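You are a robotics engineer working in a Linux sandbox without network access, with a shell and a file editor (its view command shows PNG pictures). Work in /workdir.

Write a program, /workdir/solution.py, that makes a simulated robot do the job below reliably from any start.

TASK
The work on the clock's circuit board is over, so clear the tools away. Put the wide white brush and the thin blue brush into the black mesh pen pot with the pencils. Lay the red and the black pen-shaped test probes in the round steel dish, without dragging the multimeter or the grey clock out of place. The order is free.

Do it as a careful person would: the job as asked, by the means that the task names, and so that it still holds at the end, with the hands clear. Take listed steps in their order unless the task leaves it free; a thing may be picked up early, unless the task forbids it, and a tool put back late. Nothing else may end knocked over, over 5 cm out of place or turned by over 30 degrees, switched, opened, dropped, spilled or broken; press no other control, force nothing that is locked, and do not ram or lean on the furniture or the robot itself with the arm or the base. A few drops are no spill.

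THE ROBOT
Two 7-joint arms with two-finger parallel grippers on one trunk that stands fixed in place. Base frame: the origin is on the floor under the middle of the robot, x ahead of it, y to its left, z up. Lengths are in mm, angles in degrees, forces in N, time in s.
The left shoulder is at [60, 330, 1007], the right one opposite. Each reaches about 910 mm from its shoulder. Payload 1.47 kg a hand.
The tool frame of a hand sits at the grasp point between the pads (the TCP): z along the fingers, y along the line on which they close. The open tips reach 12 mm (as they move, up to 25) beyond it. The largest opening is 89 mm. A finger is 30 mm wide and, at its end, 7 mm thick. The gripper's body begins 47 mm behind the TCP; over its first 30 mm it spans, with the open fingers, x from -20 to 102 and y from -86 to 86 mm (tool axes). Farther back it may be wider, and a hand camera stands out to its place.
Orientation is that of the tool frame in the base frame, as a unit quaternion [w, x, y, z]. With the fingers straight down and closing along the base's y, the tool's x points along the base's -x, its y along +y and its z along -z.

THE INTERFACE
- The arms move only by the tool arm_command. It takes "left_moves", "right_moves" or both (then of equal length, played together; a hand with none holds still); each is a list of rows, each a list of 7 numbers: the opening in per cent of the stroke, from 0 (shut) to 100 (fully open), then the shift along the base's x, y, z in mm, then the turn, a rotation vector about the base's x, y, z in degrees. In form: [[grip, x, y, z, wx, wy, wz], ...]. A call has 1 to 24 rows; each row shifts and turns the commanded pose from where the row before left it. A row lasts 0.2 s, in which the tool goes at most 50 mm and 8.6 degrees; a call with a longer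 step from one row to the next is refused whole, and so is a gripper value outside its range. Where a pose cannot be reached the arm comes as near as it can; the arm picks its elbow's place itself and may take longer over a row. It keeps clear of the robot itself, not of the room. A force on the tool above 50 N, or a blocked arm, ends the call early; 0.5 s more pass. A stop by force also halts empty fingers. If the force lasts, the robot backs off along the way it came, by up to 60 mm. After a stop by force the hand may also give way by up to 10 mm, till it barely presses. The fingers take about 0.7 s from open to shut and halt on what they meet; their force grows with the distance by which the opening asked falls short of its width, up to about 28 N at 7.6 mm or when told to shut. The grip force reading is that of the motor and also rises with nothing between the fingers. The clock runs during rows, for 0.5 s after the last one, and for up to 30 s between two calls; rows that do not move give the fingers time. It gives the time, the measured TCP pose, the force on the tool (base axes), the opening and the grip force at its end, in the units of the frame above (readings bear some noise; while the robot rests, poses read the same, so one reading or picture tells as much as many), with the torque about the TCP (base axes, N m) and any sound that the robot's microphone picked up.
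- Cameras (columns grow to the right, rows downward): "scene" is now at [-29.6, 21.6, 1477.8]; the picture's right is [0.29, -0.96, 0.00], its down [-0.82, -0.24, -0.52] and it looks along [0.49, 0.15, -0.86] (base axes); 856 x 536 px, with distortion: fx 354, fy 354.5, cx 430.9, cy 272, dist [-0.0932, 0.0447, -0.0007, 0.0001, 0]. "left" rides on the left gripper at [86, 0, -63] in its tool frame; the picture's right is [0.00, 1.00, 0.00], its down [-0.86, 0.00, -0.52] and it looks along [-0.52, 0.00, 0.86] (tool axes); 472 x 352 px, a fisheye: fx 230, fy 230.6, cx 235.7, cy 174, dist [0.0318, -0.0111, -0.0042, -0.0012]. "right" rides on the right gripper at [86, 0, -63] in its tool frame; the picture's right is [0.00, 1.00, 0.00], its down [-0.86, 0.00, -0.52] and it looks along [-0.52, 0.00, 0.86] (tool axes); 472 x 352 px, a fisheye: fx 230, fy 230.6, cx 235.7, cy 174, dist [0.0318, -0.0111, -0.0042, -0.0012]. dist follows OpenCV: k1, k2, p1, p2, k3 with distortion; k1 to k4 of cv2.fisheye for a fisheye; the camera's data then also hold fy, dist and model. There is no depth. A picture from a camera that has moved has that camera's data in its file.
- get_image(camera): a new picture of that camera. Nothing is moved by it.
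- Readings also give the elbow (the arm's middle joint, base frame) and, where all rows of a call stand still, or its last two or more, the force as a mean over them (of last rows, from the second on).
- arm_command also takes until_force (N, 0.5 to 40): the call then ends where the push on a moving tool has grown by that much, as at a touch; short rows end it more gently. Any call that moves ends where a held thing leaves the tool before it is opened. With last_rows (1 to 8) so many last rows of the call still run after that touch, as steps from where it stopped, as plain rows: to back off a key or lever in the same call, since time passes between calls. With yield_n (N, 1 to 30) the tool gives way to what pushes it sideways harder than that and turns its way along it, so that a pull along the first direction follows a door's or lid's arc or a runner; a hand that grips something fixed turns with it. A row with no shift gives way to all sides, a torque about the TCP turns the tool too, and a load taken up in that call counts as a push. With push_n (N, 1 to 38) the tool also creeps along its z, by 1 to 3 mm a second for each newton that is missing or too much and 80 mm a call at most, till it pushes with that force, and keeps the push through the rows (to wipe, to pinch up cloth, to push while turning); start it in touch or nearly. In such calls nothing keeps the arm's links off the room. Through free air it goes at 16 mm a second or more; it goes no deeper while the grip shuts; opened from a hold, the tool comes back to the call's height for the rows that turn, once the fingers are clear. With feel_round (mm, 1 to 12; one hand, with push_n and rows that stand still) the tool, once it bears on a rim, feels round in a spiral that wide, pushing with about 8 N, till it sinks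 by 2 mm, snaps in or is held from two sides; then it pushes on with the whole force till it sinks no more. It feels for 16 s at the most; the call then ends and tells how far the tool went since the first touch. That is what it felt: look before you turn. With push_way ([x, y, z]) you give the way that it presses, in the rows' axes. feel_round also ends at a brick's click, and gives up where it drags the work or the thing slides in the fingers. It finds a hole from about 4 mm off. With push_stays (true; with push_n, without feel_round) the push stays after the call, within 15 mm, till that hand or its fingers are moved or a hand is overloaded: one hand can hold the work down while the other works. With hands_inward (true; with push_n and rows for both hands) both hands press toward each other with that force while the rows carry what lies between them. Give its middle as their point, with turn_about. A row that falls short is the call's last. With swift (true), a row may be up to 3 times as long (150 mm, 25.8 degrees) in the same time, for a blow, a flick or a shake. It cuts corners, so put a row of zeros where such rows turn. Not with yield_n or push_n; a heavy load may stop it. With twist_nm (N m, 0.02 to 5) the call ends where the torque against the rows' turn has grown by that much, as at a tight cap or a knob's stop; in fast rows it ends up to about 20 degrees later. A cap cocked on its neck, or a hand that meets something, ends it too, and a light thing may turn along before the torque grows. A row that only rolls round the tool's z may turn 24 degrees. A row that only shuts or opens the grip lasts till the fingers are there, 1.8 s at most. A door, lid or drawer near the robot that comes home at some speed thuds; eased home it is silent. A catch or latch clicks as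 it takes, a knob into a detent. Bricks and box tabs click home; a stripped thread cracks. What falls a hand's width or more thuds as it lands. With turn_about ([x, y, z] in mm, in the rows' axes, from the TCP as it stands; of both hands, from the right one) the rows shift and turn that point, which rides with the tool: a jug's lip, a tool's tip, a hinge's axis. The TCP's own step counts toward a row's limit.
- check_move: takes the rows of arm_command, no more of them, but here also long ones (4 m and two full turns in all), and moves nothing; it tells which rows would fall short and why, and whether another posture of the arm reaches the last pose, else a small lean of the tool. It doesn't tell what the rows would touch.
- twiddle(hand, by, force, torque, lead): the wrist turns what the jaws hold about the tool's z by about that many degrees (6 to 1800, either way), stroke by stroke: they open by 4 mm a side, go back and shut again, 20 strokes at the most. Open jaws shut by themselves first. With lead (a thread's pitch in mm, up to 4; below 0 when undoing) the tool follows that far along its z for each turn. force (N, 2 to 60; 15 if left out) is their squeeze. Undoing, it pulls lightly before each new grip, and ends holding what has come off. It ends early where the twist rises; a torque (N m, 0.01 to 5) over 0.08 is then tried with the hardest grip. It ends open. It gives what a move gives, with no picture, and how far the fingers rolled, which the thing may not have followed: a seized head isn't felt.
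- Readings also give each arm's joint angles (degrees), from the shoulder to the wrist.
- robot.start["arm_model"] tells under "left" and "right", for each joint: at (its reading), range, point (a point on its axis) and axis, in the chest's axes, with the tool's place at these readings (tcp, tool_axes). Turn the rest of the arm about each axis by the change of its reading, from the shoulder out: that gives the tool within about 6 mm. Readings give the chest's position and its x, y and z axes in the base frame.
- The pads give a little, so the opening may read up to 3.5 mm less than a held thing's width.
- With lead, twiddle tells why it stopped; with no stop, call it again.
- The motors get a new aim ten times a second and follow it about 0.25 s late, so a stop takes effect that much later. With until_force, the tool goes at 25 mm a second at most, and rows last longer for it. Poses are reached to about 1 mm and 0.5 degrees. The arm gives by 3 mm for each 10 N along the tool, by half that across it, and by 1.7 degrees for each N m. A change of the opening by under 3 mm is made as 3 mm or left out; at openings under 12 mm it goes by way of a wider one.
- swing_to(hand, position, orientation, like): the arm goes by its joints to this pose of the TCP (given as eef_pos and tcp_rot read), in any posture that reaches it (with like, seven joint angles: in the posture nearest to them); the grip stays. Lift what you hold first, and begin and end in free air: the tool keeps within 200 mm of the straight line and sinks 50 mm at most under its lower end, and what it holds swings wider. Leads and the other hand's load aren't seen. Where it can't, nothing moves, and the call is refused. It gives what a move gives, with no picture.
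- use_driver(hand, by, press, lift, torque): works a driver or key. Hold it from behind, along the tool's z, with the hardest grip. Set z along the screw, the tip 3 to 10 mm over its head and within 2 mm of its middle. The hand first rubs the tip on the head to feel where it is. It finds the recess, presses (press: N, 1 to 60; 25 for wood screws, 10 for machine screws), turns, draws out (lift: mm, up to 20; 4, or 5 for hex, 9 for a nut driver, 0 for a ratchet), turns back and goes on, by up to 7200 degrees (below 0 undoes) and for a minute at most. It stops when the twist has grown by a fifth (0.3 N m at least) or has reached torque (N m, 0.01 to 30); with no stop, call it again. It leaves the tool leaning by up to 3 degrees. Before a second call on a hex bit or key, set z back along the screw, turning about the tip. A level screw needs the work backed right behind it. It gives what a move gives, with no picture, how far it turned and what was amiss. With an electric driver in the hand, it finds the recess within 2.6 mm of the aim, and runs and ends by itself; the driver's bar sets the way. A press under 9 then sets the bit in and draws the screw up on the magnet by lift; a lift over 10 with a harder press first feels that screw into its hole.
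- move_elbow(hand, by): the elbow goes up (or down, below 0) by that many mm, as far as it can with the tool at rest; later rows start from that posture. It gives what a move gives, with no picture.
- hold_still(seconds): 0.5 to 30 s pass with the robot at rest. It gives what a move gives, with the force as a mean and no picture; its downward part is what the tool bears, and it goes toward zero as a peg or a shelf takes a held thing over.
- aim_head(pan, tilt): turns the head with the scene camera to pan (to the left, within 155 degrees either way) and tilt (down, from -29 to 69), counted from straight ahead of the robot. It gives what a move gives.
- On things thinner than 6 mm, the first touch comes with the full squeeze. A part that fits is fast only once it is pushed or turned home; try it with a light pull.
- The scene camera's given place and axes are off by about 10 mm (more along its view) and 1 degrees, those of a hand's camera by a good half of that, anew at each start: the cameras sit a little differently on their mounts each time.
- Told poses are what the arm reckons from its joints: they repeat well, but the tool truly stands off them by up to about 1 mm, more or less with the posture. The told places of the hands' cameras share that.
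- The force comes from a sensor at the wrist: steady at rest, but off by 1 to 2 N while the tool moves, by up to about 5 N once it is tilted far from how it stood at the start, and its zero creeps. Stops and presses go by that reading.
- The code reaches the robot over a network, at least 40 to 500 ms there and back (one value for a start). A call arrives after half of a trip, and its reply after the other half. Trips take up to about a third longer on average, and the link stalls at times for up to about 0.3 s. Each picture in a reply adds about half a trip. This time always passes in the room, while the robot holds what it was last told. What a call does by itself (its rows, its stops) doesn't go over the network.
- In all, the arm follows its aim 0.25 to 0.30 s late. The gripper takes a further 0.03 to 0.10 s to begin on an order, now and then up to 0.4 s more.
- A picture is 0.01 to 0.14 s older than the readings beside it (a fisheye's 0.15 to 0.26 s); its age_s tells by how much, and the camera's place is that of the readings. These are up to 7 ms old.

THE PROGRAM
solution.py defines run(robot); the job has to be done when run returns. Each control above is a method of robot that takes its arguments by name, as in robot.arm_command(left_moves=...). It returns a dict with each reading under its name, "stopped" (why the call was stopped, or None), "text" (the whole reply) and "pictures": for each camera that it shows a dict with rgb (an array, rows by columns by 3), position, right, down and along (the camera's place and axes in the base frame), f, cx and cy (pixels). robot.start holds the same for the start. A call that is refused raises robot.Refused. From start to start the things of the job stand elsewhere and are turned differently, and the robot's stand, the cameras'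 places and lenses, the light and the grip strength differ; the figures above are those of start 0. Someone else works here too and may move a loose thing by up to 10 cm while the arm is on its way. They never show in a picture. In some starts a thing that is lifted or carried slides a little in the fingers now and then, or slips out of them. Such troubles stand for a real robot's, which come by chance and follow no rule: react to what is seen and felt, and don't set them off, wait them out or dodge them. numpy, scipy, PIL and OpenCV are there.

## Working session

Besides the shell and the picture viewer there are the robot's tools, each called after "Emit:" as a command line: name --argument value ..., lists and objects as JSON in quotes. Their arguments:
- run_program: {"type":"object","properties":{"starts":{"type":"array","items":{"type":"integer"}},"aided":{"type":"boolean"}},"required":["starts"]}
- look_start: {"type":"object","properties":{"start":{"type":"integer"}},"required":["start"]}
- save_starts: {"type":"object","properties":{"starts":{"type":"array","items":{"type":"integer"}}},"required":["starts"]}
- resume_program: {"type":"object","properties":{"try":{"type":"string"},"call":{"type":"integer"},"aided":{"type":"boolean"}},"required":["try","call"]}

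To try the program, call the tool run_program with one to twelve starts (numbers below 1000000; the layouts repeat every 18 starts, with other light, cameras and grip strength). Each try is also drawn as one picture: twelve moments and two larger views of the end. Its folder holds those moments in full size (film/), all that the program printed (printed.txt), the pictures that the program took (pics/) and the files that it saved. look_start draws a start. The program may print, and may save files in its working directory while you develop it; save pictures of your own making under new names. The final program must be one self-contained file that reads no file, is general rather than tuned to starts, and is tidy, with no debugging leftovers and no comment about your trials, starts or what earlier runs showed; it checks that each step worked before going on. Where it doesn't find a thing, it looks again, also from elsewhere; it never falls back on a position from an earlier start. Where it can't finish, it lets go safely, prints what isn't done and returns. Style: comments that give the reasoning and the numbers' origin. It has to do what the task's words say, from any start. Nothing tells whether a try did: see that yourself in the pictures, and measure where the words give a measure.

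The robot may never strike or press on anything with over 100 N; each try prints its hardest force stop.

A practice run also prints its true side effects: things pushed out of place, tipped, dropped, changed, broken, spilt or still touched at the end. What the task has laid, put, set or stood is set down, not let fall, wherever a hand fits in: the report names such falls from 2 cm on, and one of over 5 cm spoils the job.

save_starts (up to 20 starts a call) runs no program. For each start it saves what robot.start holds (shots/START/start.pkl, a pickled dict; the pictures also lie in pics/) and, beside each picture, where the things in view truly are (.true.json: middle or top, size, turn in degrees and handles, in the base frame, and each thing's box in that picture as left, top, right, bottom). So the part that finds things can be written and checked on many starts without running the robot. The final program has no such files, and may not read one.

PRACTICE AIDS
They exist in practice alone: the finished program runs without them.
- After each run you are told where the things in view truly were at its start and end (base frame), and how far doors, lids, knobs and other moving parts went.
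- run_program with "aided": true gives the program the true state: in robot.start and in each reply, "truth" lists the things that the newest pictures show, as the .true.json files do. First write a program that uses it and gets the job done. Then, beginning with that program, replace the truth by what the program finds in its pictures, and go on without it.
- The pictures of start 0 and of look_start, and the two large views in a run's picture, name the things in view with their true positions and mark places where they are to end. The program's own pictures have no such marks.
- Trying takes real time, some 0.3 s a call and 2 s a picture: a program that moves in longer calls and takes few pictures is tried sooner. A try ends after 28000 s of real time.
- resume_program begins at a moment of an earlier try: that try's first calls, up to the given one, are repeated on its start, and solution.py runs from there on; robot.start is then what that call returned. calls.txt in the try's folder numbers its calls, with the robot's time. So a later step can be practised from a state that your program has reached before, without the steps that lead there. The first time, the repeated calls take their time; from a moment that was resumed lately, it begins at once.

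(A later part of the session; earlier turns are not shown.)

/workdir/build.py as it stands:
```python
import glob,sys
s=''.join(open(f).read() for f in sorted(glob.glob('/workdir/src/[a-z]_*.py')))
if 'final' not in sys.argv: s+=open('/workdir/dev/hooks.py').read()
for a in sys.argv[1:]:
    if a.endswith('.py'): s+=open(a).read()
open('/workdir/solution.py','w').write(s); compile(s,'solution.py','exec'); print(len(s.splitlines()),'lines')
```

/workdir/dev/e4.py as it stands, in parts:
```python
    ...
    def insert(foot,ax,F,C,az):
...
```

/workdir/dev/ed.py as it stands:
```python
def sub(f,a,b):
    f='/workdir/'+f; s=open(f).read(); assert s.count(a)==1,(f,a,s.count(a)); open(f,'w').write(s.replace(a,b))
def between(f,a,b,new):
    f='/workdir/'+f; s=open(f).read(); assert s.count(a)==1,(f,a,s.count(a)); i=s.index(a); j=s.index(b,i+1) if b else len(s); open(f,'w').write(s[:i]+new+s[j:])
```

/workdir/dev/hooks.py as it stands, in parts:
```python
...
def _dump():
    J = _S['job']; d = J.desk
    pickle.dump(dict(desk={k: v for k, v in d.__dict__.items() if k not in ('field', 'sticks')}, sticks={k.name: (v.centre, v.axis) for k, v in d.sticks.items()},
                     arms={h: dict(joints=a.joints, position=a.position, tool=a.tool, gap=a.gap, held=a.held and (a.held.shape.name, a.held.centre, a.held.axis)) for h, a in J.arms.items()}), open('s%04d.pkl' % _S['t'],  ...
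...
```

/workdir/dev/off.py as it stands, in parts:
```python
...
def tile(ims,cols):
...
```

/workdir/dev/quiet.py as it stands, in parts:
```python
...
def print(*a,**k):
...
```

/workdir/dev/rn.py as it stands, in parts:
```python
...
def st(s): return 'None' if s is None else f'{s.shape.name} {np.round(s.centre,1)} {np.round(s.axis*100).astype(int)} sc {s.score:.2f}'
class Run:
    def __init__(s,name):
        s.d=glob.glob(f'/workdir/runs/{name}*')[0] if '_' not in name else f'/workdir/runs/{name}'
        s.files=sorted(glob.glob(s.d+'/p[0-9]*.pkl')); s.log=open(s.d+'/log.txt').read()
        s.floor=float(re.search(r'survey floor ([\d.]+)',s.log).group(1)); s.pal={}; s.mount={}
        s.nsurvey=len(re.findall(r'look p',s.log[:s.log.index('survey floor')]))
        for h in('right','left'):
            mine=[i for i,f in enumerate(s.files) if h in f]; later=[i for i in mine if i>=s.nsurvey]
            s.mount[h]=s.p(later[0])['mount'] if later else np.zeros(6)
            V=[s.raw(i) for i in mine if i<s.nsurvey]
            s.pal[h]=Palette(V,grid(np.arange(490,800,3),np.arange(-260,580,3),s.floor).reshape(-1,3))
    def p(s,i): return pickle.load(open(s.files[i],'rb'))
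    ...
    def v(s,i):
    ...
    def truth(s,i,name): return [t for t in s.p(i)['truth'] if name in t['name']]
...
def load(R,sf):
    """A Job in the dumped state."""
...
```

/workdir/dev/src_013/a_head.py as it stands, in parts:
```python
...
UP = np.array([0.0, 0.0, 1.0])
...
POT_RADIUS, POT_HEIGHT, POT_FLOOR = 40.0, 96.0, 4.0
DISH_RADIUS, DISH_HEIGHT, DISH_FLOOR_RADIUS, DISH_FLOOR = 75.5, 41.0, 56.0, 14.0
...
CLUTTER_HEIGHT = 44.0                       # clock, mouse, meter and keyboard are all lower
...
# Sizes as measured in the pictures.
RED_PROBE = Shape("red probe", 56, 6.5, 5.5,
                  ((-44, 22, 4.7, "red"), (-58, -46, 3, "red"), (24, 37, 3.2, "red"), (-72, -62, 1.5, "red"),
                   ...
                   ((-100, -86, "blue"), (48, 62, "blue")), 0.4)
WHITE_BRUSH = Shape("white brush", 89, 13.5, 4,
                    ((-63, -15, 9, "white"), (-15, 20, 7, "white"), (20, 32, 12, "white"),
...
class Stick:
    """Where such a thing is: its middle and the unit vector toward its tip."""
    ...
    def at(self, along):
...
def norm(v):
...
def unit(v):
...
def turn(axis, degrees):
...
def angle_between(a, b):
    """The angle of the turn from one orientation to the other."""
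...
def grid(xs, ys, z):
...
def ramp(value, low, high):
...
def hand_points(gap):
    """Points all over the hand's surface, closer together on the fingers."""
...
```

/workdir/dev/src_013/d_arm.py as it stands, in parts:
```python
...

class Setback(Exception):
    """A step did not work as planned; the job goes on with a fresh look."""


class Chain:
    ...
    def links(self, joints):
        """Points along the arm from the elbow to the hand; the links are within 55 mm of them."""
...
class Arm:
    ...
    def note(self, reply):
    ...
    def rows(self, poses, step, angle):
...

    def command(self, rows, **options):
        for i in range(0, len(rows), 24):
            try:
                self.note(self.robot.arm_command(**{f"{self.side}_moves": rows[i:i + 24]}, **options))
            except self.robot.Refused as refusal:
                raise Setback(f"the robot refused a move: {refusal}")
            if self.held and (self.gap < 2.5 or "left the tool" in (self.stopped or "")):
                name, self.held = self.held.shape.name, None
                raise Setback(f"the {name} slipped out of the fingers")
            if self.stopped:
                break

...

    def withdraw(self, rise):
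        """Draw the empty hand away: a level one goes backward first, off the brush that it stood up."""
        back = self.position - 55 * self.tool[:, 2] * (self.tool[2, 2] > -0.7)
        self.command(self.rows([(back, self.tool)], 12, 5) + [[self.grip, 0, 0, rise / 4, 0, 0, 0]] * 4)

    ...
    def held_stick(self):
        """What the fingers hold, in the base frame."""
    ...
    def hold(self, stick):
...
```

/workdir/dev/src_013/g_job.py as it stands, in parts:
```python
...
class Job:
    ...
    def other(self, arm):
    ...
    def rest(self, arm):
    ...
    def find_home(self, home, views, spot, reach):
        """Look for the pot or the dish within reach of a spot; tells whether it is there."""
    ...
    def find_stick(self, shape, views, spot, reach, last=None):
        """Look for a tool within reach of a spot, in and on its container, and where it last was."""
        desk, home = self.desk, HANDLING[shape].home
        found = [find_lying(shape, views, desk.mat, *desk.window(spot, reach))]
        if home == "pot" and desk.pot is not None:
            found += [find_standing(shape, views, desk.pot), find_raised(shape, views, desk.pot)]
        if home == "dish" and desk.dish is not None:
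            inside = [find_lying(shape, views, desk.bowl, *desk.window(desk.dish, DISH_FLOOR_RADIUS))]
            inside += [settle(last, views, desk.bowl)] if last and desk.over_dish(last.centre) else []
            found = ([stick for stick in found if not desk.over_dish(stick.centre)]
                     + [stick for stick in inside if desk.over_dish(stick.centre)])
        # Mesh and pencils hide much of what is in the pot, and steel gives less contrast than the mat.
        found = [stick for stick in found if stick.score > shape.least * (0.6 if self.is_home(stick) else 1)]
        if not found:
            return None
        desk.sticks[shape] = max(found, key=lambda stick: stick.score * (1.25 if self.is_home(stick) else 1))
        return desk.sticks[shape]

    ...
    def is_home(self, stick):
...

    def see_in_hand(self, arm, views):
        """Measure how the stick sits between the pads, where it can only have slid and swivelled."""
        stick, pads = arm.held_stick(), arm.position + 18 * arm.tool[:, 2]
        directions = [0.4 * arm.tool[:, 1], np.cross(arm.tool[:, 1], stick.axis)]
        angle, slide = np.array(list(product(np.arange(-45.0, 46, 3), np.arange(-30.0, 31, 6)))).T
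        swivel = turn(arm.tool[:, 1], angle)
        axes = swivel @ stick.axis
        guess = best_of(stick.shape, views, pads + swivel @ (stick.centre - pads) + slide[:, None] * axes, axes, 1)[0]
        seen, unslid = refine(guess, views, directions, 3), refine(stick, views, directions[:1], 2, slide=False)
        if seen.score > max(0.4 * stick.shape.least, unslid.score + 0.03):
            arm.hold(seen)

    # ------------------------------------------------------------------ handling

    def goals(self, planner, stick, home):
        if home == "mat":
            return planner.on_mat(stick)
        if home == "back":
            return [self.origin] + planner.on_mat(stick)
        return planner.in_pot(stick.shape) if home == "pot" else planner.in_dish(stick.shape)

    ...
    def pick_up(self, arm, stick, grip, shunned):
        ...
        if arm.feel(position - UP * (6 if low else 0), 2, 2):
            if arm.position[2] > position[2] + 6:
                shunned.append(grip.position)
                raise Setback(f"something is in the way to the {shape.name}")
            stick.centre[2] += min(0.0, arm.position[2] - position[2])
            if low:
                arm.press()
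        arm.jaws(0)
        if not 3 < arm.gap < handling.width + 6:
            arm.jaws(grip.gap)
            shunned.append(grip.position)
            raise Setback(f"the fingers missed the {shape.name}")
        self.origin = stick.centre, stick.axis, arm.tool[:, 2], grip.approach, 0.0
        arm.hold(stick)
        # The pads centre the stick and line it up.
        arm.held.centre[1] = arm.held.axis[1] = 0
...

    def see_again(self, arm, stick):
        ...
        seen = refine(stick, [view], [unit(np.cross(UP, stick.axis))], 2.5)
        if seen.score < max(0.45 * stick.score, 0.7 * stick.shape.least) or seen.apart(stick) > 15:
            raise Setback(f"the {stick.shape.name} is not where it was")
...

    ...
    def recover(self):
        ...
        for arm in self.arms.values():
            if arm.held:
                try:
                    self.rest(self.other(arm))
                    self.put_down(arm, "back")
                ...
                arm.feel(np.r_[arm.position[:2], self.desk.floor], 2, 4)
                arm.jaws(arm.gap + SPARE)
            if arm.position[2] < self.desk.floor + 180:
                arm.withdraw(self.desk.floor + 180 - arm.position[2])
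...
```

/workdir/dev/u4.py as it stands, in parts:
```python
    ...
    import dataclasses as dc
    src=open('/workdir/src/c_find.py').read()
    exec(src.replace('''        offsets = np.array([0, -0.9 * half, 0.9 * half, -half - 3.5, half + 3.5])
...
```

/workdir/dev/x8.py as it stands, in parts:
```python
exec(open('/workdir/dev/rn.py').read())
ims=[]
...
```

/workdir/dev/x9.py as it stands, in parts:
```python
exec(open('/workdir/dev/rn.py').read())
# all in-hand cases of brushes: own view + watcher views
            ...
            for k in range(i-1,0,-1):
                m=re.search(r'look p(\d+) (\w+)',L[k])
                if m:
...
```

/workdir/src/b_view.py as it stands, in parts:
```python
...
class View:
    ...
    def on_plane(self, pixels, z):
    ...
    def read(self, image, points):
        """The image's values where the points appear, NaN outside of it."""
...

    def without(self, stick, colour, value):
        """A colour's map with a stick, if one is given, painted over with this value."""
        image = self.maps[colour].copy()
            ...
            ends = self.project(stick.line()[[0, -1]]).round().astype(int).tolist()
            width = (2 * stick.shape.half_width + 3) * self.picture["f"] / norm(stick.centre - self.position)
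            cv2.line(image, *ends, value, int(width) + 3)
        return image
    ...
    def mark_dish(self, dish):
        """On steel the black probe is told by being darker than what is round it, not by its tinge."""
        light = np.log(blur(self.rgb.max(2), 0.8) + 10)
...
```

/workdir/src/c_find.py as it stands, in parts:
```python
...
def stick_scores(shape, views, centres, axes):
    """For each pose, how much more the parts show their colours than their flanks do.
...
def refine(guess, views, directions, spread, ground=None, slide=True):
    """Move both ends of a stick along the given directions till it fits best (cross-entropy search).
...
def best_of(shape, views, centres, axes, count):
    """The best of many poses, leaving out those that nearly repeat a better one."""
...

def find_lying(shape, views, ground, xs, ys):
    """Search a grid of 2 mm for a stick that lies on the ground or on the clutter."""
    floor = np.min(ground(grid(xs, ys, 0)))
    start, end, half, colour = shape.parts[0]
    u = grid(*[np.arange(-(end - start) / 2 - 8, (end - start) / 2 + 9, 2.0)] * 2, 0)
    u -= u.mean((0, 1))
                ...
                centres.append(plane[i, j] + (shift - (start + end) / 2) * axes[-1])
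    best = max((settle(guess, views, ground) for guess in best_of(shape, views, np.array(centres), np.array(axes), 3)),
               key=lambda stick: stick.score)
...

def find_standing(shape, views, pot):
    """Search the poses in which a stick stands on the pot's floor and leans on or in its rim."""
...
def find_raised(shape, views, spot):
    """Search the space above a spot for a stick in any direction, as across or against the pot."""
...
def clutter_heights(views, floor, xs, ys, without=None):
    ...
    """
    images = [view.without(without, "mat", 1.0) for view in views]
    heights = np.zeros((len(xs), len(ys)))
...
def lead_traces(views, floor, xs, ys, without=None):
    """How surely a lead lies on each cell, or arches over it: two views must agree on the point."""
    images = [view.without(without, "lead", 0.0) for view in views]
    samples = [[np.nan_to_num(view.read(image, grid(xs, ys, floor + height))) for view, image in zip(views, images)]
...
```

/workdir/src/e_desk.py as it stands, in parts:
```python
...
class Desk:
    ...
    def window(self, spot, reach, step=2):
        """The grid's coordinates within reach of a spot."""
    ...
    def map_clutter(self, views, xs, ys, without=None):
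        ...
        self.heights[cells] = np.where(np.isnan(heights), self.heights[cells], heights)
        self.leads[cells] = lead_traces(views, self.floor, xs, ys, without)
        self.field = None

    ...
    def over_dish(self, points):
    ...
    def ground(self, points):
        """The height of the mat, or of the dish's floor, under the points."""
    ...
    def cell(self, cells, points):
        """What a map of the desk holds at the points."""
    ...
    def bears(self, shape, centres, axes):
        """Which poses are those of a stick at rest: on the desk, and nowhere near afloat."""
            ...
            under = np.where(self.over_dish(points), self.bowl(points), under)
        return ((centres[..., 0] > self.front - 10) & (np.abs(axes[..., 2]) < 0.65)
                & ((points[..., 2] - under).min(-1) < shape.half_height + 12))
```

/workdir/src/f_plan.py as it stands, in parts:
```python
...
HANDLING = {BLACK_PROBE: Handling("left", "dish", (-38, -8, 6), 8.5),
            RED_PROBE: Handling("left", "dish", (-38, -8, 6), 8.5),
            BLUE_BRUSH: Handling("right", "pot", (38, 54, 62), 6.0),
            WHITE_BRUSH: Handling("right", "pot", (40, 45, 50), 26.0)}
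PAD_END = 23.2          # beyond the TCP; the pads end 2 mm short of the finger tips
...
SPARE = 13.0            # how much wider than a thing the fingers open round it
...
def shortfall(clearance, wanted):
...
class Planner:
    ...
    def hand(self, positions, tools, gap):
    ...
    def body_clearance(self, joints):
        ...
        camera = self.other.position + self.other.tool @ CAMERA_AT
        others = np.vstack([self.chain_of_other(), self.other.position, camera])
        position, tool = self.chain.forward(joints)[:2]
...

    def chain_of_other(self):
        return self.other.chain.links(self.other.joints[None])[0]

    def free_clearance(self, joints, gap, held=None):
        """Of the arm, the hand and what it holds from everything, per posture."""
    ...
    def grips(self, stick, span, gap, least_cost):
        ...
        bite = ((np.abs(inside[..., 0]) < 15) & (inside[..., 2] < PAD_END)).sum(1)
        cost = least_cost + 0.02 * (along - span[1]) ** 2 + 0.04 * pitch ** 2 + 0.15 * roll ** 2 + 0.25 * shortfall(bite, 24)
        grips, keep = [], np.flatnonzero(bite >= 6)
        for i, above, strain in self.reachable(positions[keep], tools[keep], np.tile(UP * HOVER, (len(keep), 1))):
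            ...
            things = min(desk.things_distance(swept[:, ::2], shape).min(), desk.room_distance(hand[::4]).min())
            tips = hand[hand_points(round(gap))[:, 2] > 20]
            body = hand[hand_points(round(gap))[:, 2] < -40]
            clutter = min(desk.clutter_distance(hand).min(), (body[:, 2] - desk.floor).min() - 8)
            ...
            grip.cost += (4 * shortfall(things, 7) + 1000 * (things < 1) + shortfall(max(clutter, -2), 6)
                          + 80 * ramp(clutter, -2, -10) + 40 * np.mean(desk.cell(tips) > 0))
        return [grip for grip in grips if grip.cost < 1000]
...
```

View /workdir/v/a.png

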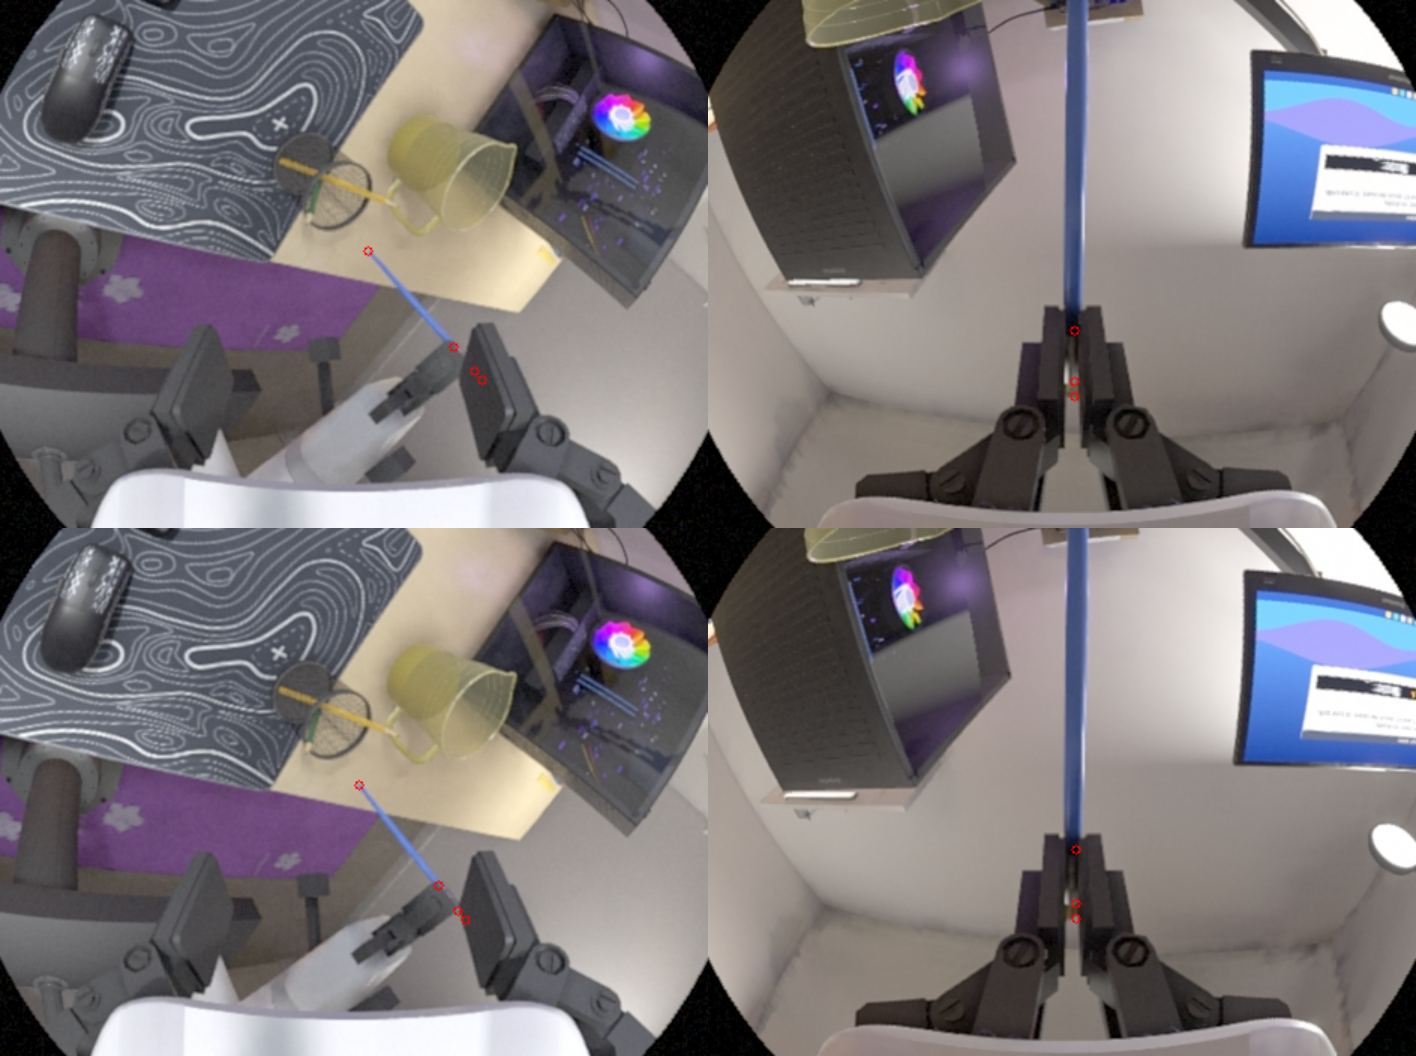

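```bash
cd /workdir; cat > /tmp/p2.py <<'EOF'
import sys; sys.path.insert(0,'/workdir/dev')
from ed import *
# ---- narrower mask for leads, none on clutter
sub('src/b_view.py','''    def without(self, stick, colour, value):
        """A colour's map with a stick, if one is given, painted over with this value."""''','''    def without(self, stick, margin, colour, value):
        """A colour's map in which a stick, if one is given, and a margin round it have this value."""''')
sub('src/b_view.py','''            width = (2 * stick.shape.half_width + 3) * self.picture["f"] / norm(stick.centre - self.position)
            cv2.line(image, *ends, value, int(width) + 3)''','''            width = 2 * (stick.shape.half_width + margin) * self.picture["f"] / norm(stick.centre - self.position)
            cv2.line(image, *ends, value, int(width) + 1)''')
sub('src/c_find.py','view.without(without, "mat", 1.0)','view.without(without, 3.5, "mat", 1.0)')
sub('src/c_find.py','view.without(without, "lead", 0.0)','view.without(without, 0, "lead", 0.0)')
sub('src/e_desk.py','''        self.leads[cells] = lead_traces(views, self.floor, xs, ys, without)
''','''        # The edges of broad things are thin dark lines too.
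        broad = cv2.morphologyEx(np.uint8(self.heights[cells] > 12), cv2.MORPH_OPEN, np.ones((7, 7)))
        self.leads[cells] = lead_traces(views, self.floor, xs, ys, without) * (1 - cv2.dilate(broad, np.ones((9, 9))))
''')
# ---- plausibility
between('src/c_find.py','def find_lying(','    start, end, half, colour = shape.parts[0]\n    u = grid','''def find_lying(shape, views, ground, bears, xs, ys):
    """Search a grid of 2 mm for a stick that lies on the ground or on the clutter.

    The function bears tells in which poses a stick could be at rest.
    """
    floor = np.min(ground(grid(xs, ys, 0)))
''')
between('src/c_find.py','    best = max((settle(guess, views, ground) for guess','def find_standing','''    centres, axes = np.array(centres), np.array(axes)
    borne = bears(shape, centres, axes)
    if not borne.any():
        return Stick(shape, centres[0], axes[0])
    best = max((settle(guess, views, ground, bears) for guess in best_of(shape, views, centres[borne], axes[borne], 3)),
               key=lambda stick: stick.score)
    # The line is the easy part; where the stick ends on it, and which way it points, is tried anew.
    line = best.at(np.arange(-40.0, 41, 4))
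    again = [best_of(shape, views, line, np.tile(sign * best.axis, (len(line), 1)), 1)[0] for sign in (1, -1)]
    return max([settle(guess, views, ground, bears) for guess in again] + [best], key=lambda stick: stick.score)


def settle(guess, views, ground, bears):
    """Refine a guess both as lying on the ground, which is far likelier, and as raised off it."""
    shape, across = guess.shape, unit(np.cross(UP, guess.axis))
    raised = refine(guess, views, [across, UP], 4, ground)
    ends = raised.line()[[0, -1]]
    if (ends[:, 2] - ground(ends)).max() < shape.half_height + 4:    # less than the views can tell
        guess, raised.score = raised, 0.0
    sunk = Stick(shape, guess.centre * [1, 1, 0], unit(guess.axis * [1, 1, 0]))
    flat = refine(sunk, views, [across], 3, ground)
    for stick in (flat, raised):
        stick.score *= bears(shape, stick.centre, stick.axis)
    return raised if 0.88 * raised.score > flat.score else flat


''')
between('src/g_job.py','        found = [find_lying(shape, views, desk.mat','        # Mesh and pencils hide','''        found = [find_lying(shape, views, desk.mat, desk.bears, *desk.window(spot, reach))]
        if home == "pot" and desk.pot is not None:
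            raised = find_raised(shape, views, desk.pot)
            touching = norm(raised.line()[:, :2] - desk.pot[:2]).min() < POT_RADIUS + 15
            found += [find_standing(shape, views, desk.pot)] + [raised] * int(touching)
        if home == "dish" and desk.dish is not None:
            inside = [find_lying(shape, views, desk.bowl, desk.bears, *desk.window(desk.dish, DISH_FLOOR_RADIUS))]
            if last and desk.over_dish(last.centre):
                inside.append(settle(last, views, desk.bowl, desk.bears))
            found = ([stick for stick in found if not desk.over_dish(stick.centre)]
                     + [stick for stick in inside if desk.over_dish(stick.centre)])
''')
# ---- in hand
between('src/g_job.py','    def see_in_hand(','    # ------------------------------------------------------------------ handling','''    def see_in_hand(self, arm, views):
        """Measure how the stick sits between the pads, where it can only have swivelled and slid."""
        stick, pads = arm.held_stick(), arm.position + 18 * arm.tool[:, 2]
        shape, directions = stick.shape, [0.4 * arm.tool[:, 1], np.cross(arm.tool[:, 1], stick.axis)]
        angle, slide = np.array(list(product(np.arange(-45.0, 46, 3), np.arange(-30.0, 31, 6)))).T
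        swivel = turn(arm.tool[:, 1], angle)
        axes = swivel @ stick.axis
        guess = best_of(shape, views, pads + swivel @ (stick.centre - pads) + slide[:, None] * axes, axes, 1)[0]
        seen = refine(guess, views, directions, 3, slide=False)
        # Along its line the sum of what is seen counts: the mean would gain by hiding the handle's
        # faint end. A slide has to better that sum by 4 % for each centimetre.
        slide = np.arange(-40.0, 41, 2)
        centres = seen.at((pads - seen.centre) @ seen.axis + (stick.centre - pads) @ stick.axis + slide)
        scores, cover = stick_scores(shape, views, centres, np.tile(seen.axis, (len(slide), 1)))
        best = np.argmax(scores * np.maximum(cover, 0.5 * len(views)) * (1 - 0.004 * np.abs(slide)))
        if scores[best] > 0.4 * shape.least:
            arm.hold(Stick(shape, centres[best], seen.axis))

''')
sub('src/g_job.py','''        self.origin = stick.centre, stick.axis, arm.tool[:, 2], grip.approach, 0.0
''','''        overhang = 0.2 * shortfall(stick.centre[0] - desk.front, 45)
        self.origin = stick.centre, stick.axis, arm.tool[:, 2], grip.approach, overhang
''')
sub('src/g_job.py','max(0.45 * stick.score, 0.7 * stick.shape.least)','max(0.3 * stick.score, 0.7 * stick.shape.least)')
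sub('src/g_job.py','''        if not 3 < arm.gap < handling.width + 6:''','''        if not EMPTY < arm.gap < handling.width + 6:''')
sub('src/g_job.py','''                arm.jaws(arm.gap + SPARE)
            if arm.position[2]''','''            if arm.grip == 0:       # the fingers may still have hold of a lead
                arm.jaws(arm.gap + SPARE)
            if arm.position[2]''')
sub('src/g_job.py','''            if arm.held:
                arm.feel(np.r_[arm.position[:2], self.desk.floor], 2, 4)
''','''            if arm.held:
                arm.feel(np.r_[arm.position[:2], self.desk.floor], 2, 4)
''')
# ---- arm
sub('src/d_arm.py','''class Setback(Exception):''','''EMPTY = 3.5             # shut fingers that read less hold a lead at the most


class Setback(Exception):''')
between('src/d_arm.py','    def command(self, rows','    def withdraw(','''    def send(self, rows, **options):
        try:
            self.note(self.robot.arm_command(**{f"{self.side}_moves": rows}, **options))
        except self.robot.Refused as refusal:
            raise Setback(f"the robot refused a move: {refusal}")

    def command(self, rows, **options):
        """Play the rows; tells whether they were broken off for no good reason."""
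        for i in range(0, len(rows), 24):
            self.send(rows[i:i + 24], **options)
            # The robot also halts when a lead slides off the fingers. Only their gap, once they
            # have had time to close, tells whether the tool itself is gone.
            halted = "left the tool" in (self.stopped or "")
            if halted:
                self.send([[self.grip, 0, 0, 0, 0, 0, 0]] * 2)
            if self.held and self.gap < EMPTY:
                name, self.held = self.held.shape.name, None
                raise Setback(f"the {name} slipped out of the fingers")
            if halted or self.stopped:
                return halted
        return False

    def move(self, poses, step, angle, **options):
        for _ in range(5):
            if not self.command(self.rows(poses, step, angle), **options):
                break
            away = [norm(position - self.position) + angle_between(tool, self.tool) for position, tool in poses]
            poses = poses[np.argmin(away):]

    def follow(self, poses, step=25, angle=5):
        """Go through these poses in free air."""
        self.move(poses, step, angle)
        position, tool = poses[-1]
        if norm(self.position - position) > 8 or angle_between(self.tool, tool) > 4:
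            raise Setback(f"the {self.side} arm fell short of its pose")

    def feel(self, position, force, step):
        """Go straight toward the position till the tool touches something; tells whether it did."""
        self.move([(position, self.tool)], step, 5, until_force=force)
        return bool(self.stopped)

    def press(self):
        """Bear on the ground with some 8 N. Tips that merely touch it ride up over a thin brush."""
        self.command([[self.grip, 0, 0, -5, 0, 0, 0]])

''')
# ---- grips
sub('src/f_plan.py','''        cost = least_cost + 0.02 * (along - span[1]) ** 2 + 0.04 * pitch ** 2 + 0.15 * roll ** 2 + 0.25 * shortfall(bite, 24)
''','''        # With a roll, one finger stays off the ground and may pass over what is as thin as the blue brush.
        thin = stick.at(along)[:, 2] - desk.ground(stick.at(along)) < 4.5
        cost = (least_cost + 0.02 * (along - span[1]) ** 2 + 0.04 * pitch ** 2 + np.where(thin, 10, 0.15) * roll ** 2
                + 0.25 * shortfall(bite, 24))
        # A lead that is gripped along with a probe may tow the meter: this is its length in the jaws' way.
        jaws = grid(np.arange(-17, 18, 2), np.arange(-gap / 2 - 7, gap / 2 + 8, 2), PAD_END).reshape(-1, 3)
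        cost += 2 * desk.cell(desk.leads, positions[:, None] + jaws @ tools.swapaxes(1, 2)).sum(1)
''')
sub('src/f_plan.py','''            tips = hand[hand_points(round(gap))[:, 2] > 20]
''','')
sub('src/f_plan.py','''                          + 80 * ramp(clutter, -2, -10) + 40 * np.mean(desk.cell(tips) > 0))''','''                          + 80 * ramp(clutter, -2, -10))''')
sub('src/f_plan.py','''        others = np.vstack([self.chain_of_other(), self.other.position, camera])''','''        others = np.vstack([self.other.chain.links(self.other.joints[None])[0], self.other.position, camera])''')
sub('src/f_plan.py','''    def chain_of_other(self):
        return self.other.chain.links(self.other.joints[None])[0]

''','')
sub('dev/hooks.py',"if k not in ('field', 'sticks')}","if k not in ('field', 'sticks')}")
EOF
python /tmp/p2.py; grep -n "shift(" src/*.py; python build.py; python dev/x8.py | head -16
```

```text
1696 lines
s [-46, -42, -38, -34, -30, -26, -22, -18, -14, -10, -6, -2, 2, 6, 10, 14]
008_start0   red    21  20  20  17   9   2   0   0   1   1   2   2   3   6   7   7
009_start1   red     2   0   1   1   1   1   1   1   2   2   2   2   2   3   4   4
009_start2   red    26  15   7   2   0   0   0   1   2   2   4   6  10  15  19  20
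009_start3   red     2   0   0   0   0   0   0   0   2   2   2   2   3   3   3   3
009_start4   red    33  24  20  20  18   6   0   0   0   0   0   1   2   5   6   6
009_start5   red    45  37  34  34  40  51  61  67  66  60  56  52  47  37  25  16
009_start6   red    28  28  28  28  28  27  22  11   2   0   0   0   0   0   0   0
010_start7   red    11  15  16  16  16  15  13  11   9   6   2   2   3   5   8   9
010_start8   red    30  26  24  11   8   8   8   8   8   7   4   3   2   5   7   7
010_start9   red     2   0   0   0   0   0   0   0   1   1   1   1   1   4   4   4
013_start10  red     1   0   0   0   0   0   0   1   2   2   1   1   3   5   7   8
013_start11  red    65  54  48  41  35  28  22  15  13  21  28  29  32  34  36  38
013_start12  red    20  17  17  17  15  14   8   3   0   0   0   0   0   2   4   4
013_start8   red    29  23  21   9   6   6   6   6   7   7   5   2   2   5   6   7
008_start0   black   1   0   0   0   0   0   0   0   0   0   0   0   0   0   0   0
```

```bash
cd /workdir; cat > dev/x11.py <<'EOF'
exec(open('/workdir/dev/rn.py').read())
import sys
by={s.name:s for s in HANDLING}
def truth_of(R,pics,shape):
    key={'red probe':'probe','black probe':'probe','blue brush':'fine','white brush':'flat'}[shape.name]
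    return [t for q in pics for t in R.truth(q,key)]
for name in sys.argv[1:]:
    R=Run(name); L=R.log.split('\n'); dumps=sorted(os.path.basename(f) for f in glob.glob(R.d+'/s[0-9]*.pkl'))
    start=[i for i,l in enumerate(L) if 'survey floor' in l][0]
    for i in range(start,len(L)):
        m=re.search(r'^ *(\d+) find_stick (?:None )?(\w+ \w+)(.*)',L[i])
        if not m: continue
        t=int(m.group(1)); shape=by[m.group(2)]
        if t>700: break
        pics=[int(x) for x in re.findall(r'look p(\d+)','\n'.join(L[:i]))][-3:]
        if len({R.p(q)['cam'] for q in pics})>1: pics=pics[1:]
        before=[d for d in dumps if int(d[1:5])<t] or dumps[:1]
        J=load(R,before[-1]); V=[R.v(q) for q in pics]
        spot=np.mean([v.on_plane(np.array([[236.,140]]),R.floor+25)[0] for v in V],0)
        for home in('pot','dish'):
            pl=getattr(J.desk,home)
            if pl is not None and norm(pl[:2]-spot[:2])<220: J.find_home(home,V,pl,130)
        J.desk.sticks.pop(shape,None); t0=time.time()
        s=J.find_stick(shape,V,spot,250,None)
        T=truth_of(R,pics,shape)
        err=min([norm(s.centre-x['centre']) for x in T]+[999]) if s else -1
        print(name,t,shape.name,'err %.1f'%err, st(s)[len(shape.name):] if s else None, s and J.is_home(s),'%.0fs'%(time.time()-t0),'| was',re.sub(r' +',' ',m.group(3))[:52] if (err>6 or err<0) else '',flush=True)
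EOF
(python dev/x11.py 013_start11 013_start8 > /tmp/r1.txt 2>&1 &) ; python dev/x11.py 013_start12 013_start10 > /tmp/r2.txt 2>&1; sleep 20; cat /tmp/r1.txt /tmp/r2.txt | cut -c5-190
```

```text
start11 109 black probe err 4.2  [701.6 354.  758.5] [  -1 -100    0] sc 0.78 False 4s | was 
start11 178 black probe err 14.5  [628.9 446.6 778.4] [ 86  50 -10] sc 0.36 True 4s | was  [455.9 385.3 805.7] [ 72 -13 68] sc 0.91 home False
start11 198 black probe err 7.2  [635.8 447.4 774.9] [83 55 -1] sc 0.51 True 3s | was  [636. 447.5 774.9] [83 55 -1] sc 0.51 home True (3s
start11 215 red probe err 1.9  [658.2 272.8 758.5] [   5 -100    0] sc 0.84 False 4s | was 
start11 286 black probe err 6.8  [643.4 460.7 774. ] [87 49 -2] sc 0.33 True 4s | was  [643.4 460.7 774.2] [87 49 -2] sc 0.33 home True (4
start11 286 red probe err 1.1  [654.1 435.5 791.3] [ 96 -22  15] sc 0.79 False 4s | was 
start11 356 black probe err 10.6  [628.2 501.9 784.7] [-86 -50 -12] sc 0.33 True 4s | was  [628.2 501.9 784.7] [-86 -50 -12] sc 0.33 home True
start11 356 red probe err 5.2  [624.7 489.8 783. ] [ 86  47 -19] sc 0.76 True 4s | was 
start11 383 blue brush err 0.4  [ 558.9 -130.6  756. ] [ 94 -34   0] sc 0.83 False 2s | was 
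start11 478 blue brush err 2.5  [ 534.5 -119.9  756. ] [ 94 -33   0] sc 0.75 False 3s | was 
start11 570 blue brush err 0.9  [ 503.7 -109.1  756. ] [ 93 -37   0] sc 0.67 False 3s | was 
start11 661 blue brush err 804.1  [628.6  98.7 810.1] [-14 -79  60] sc 0.45 False 3s | was  [629.3 98.9 809.4] [-13 -80 59] sc 0.41 home False 
start11 681 blue brush err -1.0 None None 3s | was  (2s)
start11 700 blue brush err -1.0 None None 3s | was  (3s)
start8 116 black probe err 5.4  [749.4 452.5 758.8] [-100   -1    0] sc 0.68 False 4s | was 
start8 189 black probe err 5.3  [587.9 451.8 774.2] [76 65  1] sc 0.51 True 4s | was 
start8 211 red probe err 1.5  [606.7 272.5 758.8] [   3 -100    0] sc 0.85 False 4s | was 
start8 287 black probe err 5.5  [587.7 451.8 774.5] [76 65  2] sc 0.47 True 4s | was 
start8 287 red probe err 4.8  [567.2 475.4 777.6] [89 45 -9] sc 0.67 True 4s | was 
start8 312 blue brush err 2.0  [ 468.6 -144.1  756.3] [  2 100   0] sc 0.83 False 3s | was 
start8 448 blue brush err 2.5  [ 512.8 -216.2  839.2] [-9 -4 99] sc 0.56 True 3s | was 
start8 468 white brush err 5.0  [633.4 106.1 776.3] [-96  15 -21] sc 0.76 False 4s | was 
start8 571 blue brush err 2.9  [ 515.2 -219.3  838.2] [-11  -9  99] sc 0.42 True 3s | was 
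start8 571 white brush err 2.6  [ 518.4 -207.2  834. ] [-50  17  85] sc 0.39 True 3s | was 
start12 118 black probe err 1.1  [765.5 500.3 758.3] [60 80  0] sc 0.76 False 3s | was 
start12 187 black probe err 4.7  [586.  451.7 773.6] [71 70  0] sc 0.43 True 4s | was 
start12 210 red probe err 2.6  [606.7 273.5 758.3] [   3 -100    0] sc 0.86 False 4s | was 
start12 299 black probe err 10.4  [579.5 454.1 774.3] [-68 -73   4] sc 0.33 True 4s | was  [578.8 471. 822.5] [ 68 71 -19] sc 0.45 home False 
start12 338 black probe err 8.3  [581.7 454.1 773.4] [70 71 -2] sc 0.36 True 4s | was  [401.3 406.5 798.6] [ 75 -11 66] sc 0.85 home False
start12 362 black probe err 11.4  [579.5 451.9 774.5] [70 71 -4] sc 0.54 True 3s | was  [579.4 451.9 774.5] [70 71 -4] sc 0.54 home True (3
start12 382 red probe err 4.3  [568.6 467.4 774.9] [77 63 -5] sc 0.66 True 4s | was 
start12 405 blue brush err 1.0  [ 574.2 -111.   755.8] [-100    1    0] sc 0.91 False 3s | was 
start12 468 blue brush err 1.2  [559.5 -72.  755.8] [-100    0    0] sc 0.94 False 3s | was 
start12 572 blue brush err 1.0  [ 543.7 -207.4  829.7] [ 49 -16  86] sc 0.58 True 3s | was 
start12 592 white brush err 2.0  [630.8 106.6 774.7] [-97  15 -20] sc 0.74 False 4s | was 
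start12 697 blue brush err 2.5  [ 542.5 -206.6  827.9] [ 49 -16  86] sc 0.54 True 2s | was 
start12 697 white brush err 6.9  [ 525.1 -165.5  840.1] [ -3  -2 100] sc 0.33 True 3s | was  [ 525.1 -165.5 840.1] [ -3 -2 100] sc 0.33 home Tru
start10 113 black probe err 3.6  [731.  584.6 758.1] [-23  97   0] sc 0.81 False 3s | was 
start10 178 black probe err 7.8  [585.  497.7 774.1] [88 47 -3] sc 0.40 True 4s | was  [585.3 497.9 774.1] [88 47 -2] sc 0.40 home True (4
start10 198 red probe err 1.1  [607.4 321.5 758.1] [   4 -100    0] sc 0.86 False 4s | was 
start10 271 black probe err 8.3  [582.1 497.6 773.9] [92 40 -3] sc 0.37 True 4s | was  [582.2 497.7 773.9] [92 40 -3] sc 0.37 home True (4
start10 271 red probe err 2.9  [574.7 521.6 774. ] [92 38  3] sc 0.60 True 4s | was 
start10 299 blue brush err 0.8  [489.4 -42.3 755.6] [  -2 -100    0] sc 0.94 False 3s | was 
start10 349 blue brush err 0.7  [511.2 -44.5 755.6] [-26 -96   0] sc 0.92 False 3s | was 
start10 400 blue brush err 1.1  [503.8 -43.  755.6] [-30 -95   0] sc 0.94 False 3s | was 
start10 442 blue brush err 1.0  [503.9 -42.9 755.6] [-30 -95   0] sc 0.94 False 3s | was 
start10 494 blue brush err 0.5  [509.2 -44.  755.6] [-28 -96   0] sc 0.93 False 3s | was 
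start10 559 blue brush err 0.7  [ 601.1 -206.5  755.6] [-100    0    0] sc 0.95 False 3s | was 
start10 654 blue brush err 1.2  [581.6 -47.8 840.2] [ 0 12 99] sc 0.69 True 3s | was 
start10 674 white brush err 2.7  [631.3 155.1 775.3] [-97  15 -21] sc 0.74 False 4s | was 
```

```bash
cd /workdir; cat > /tmp/p3.py <<'EOF'
import sys; sys.path.insert(0,'/workdir/dev')
from ed import *
sub('src/e_desk.py','''        return ((centres[..., 0] > self.front - 10) & (np.abs(axes[..., 2]) < 0.65)
''','''        return ((centres[..., 0] > self.front - 10) & (centres[..., 2] < self.floor + CLUTTER_HEIGHT + shape.half_height + 2)
''')
EOF
python /tmp/p3.py; python build.py; cat > dev/sm.sh <<'EOF'
#!/bin/bash
# short summary of runs
for r in "$@"; do echo "== $r $(grep END /workdir/runs/$r/log.txt | tr -s ' ')"; grep -E "PRINT|choose_grip|Traceback|Error" /workdir/runs/$r/log.txt | sed -E 's/ +/ /g; s/\[ /[/g; s/ x \[.*//; s/choose_grip //; s/PRINT Setback: /!! /' | cut -c1-110; done
EOF
chmod +x dev/sm.sh
```

```text
1696 lines
```

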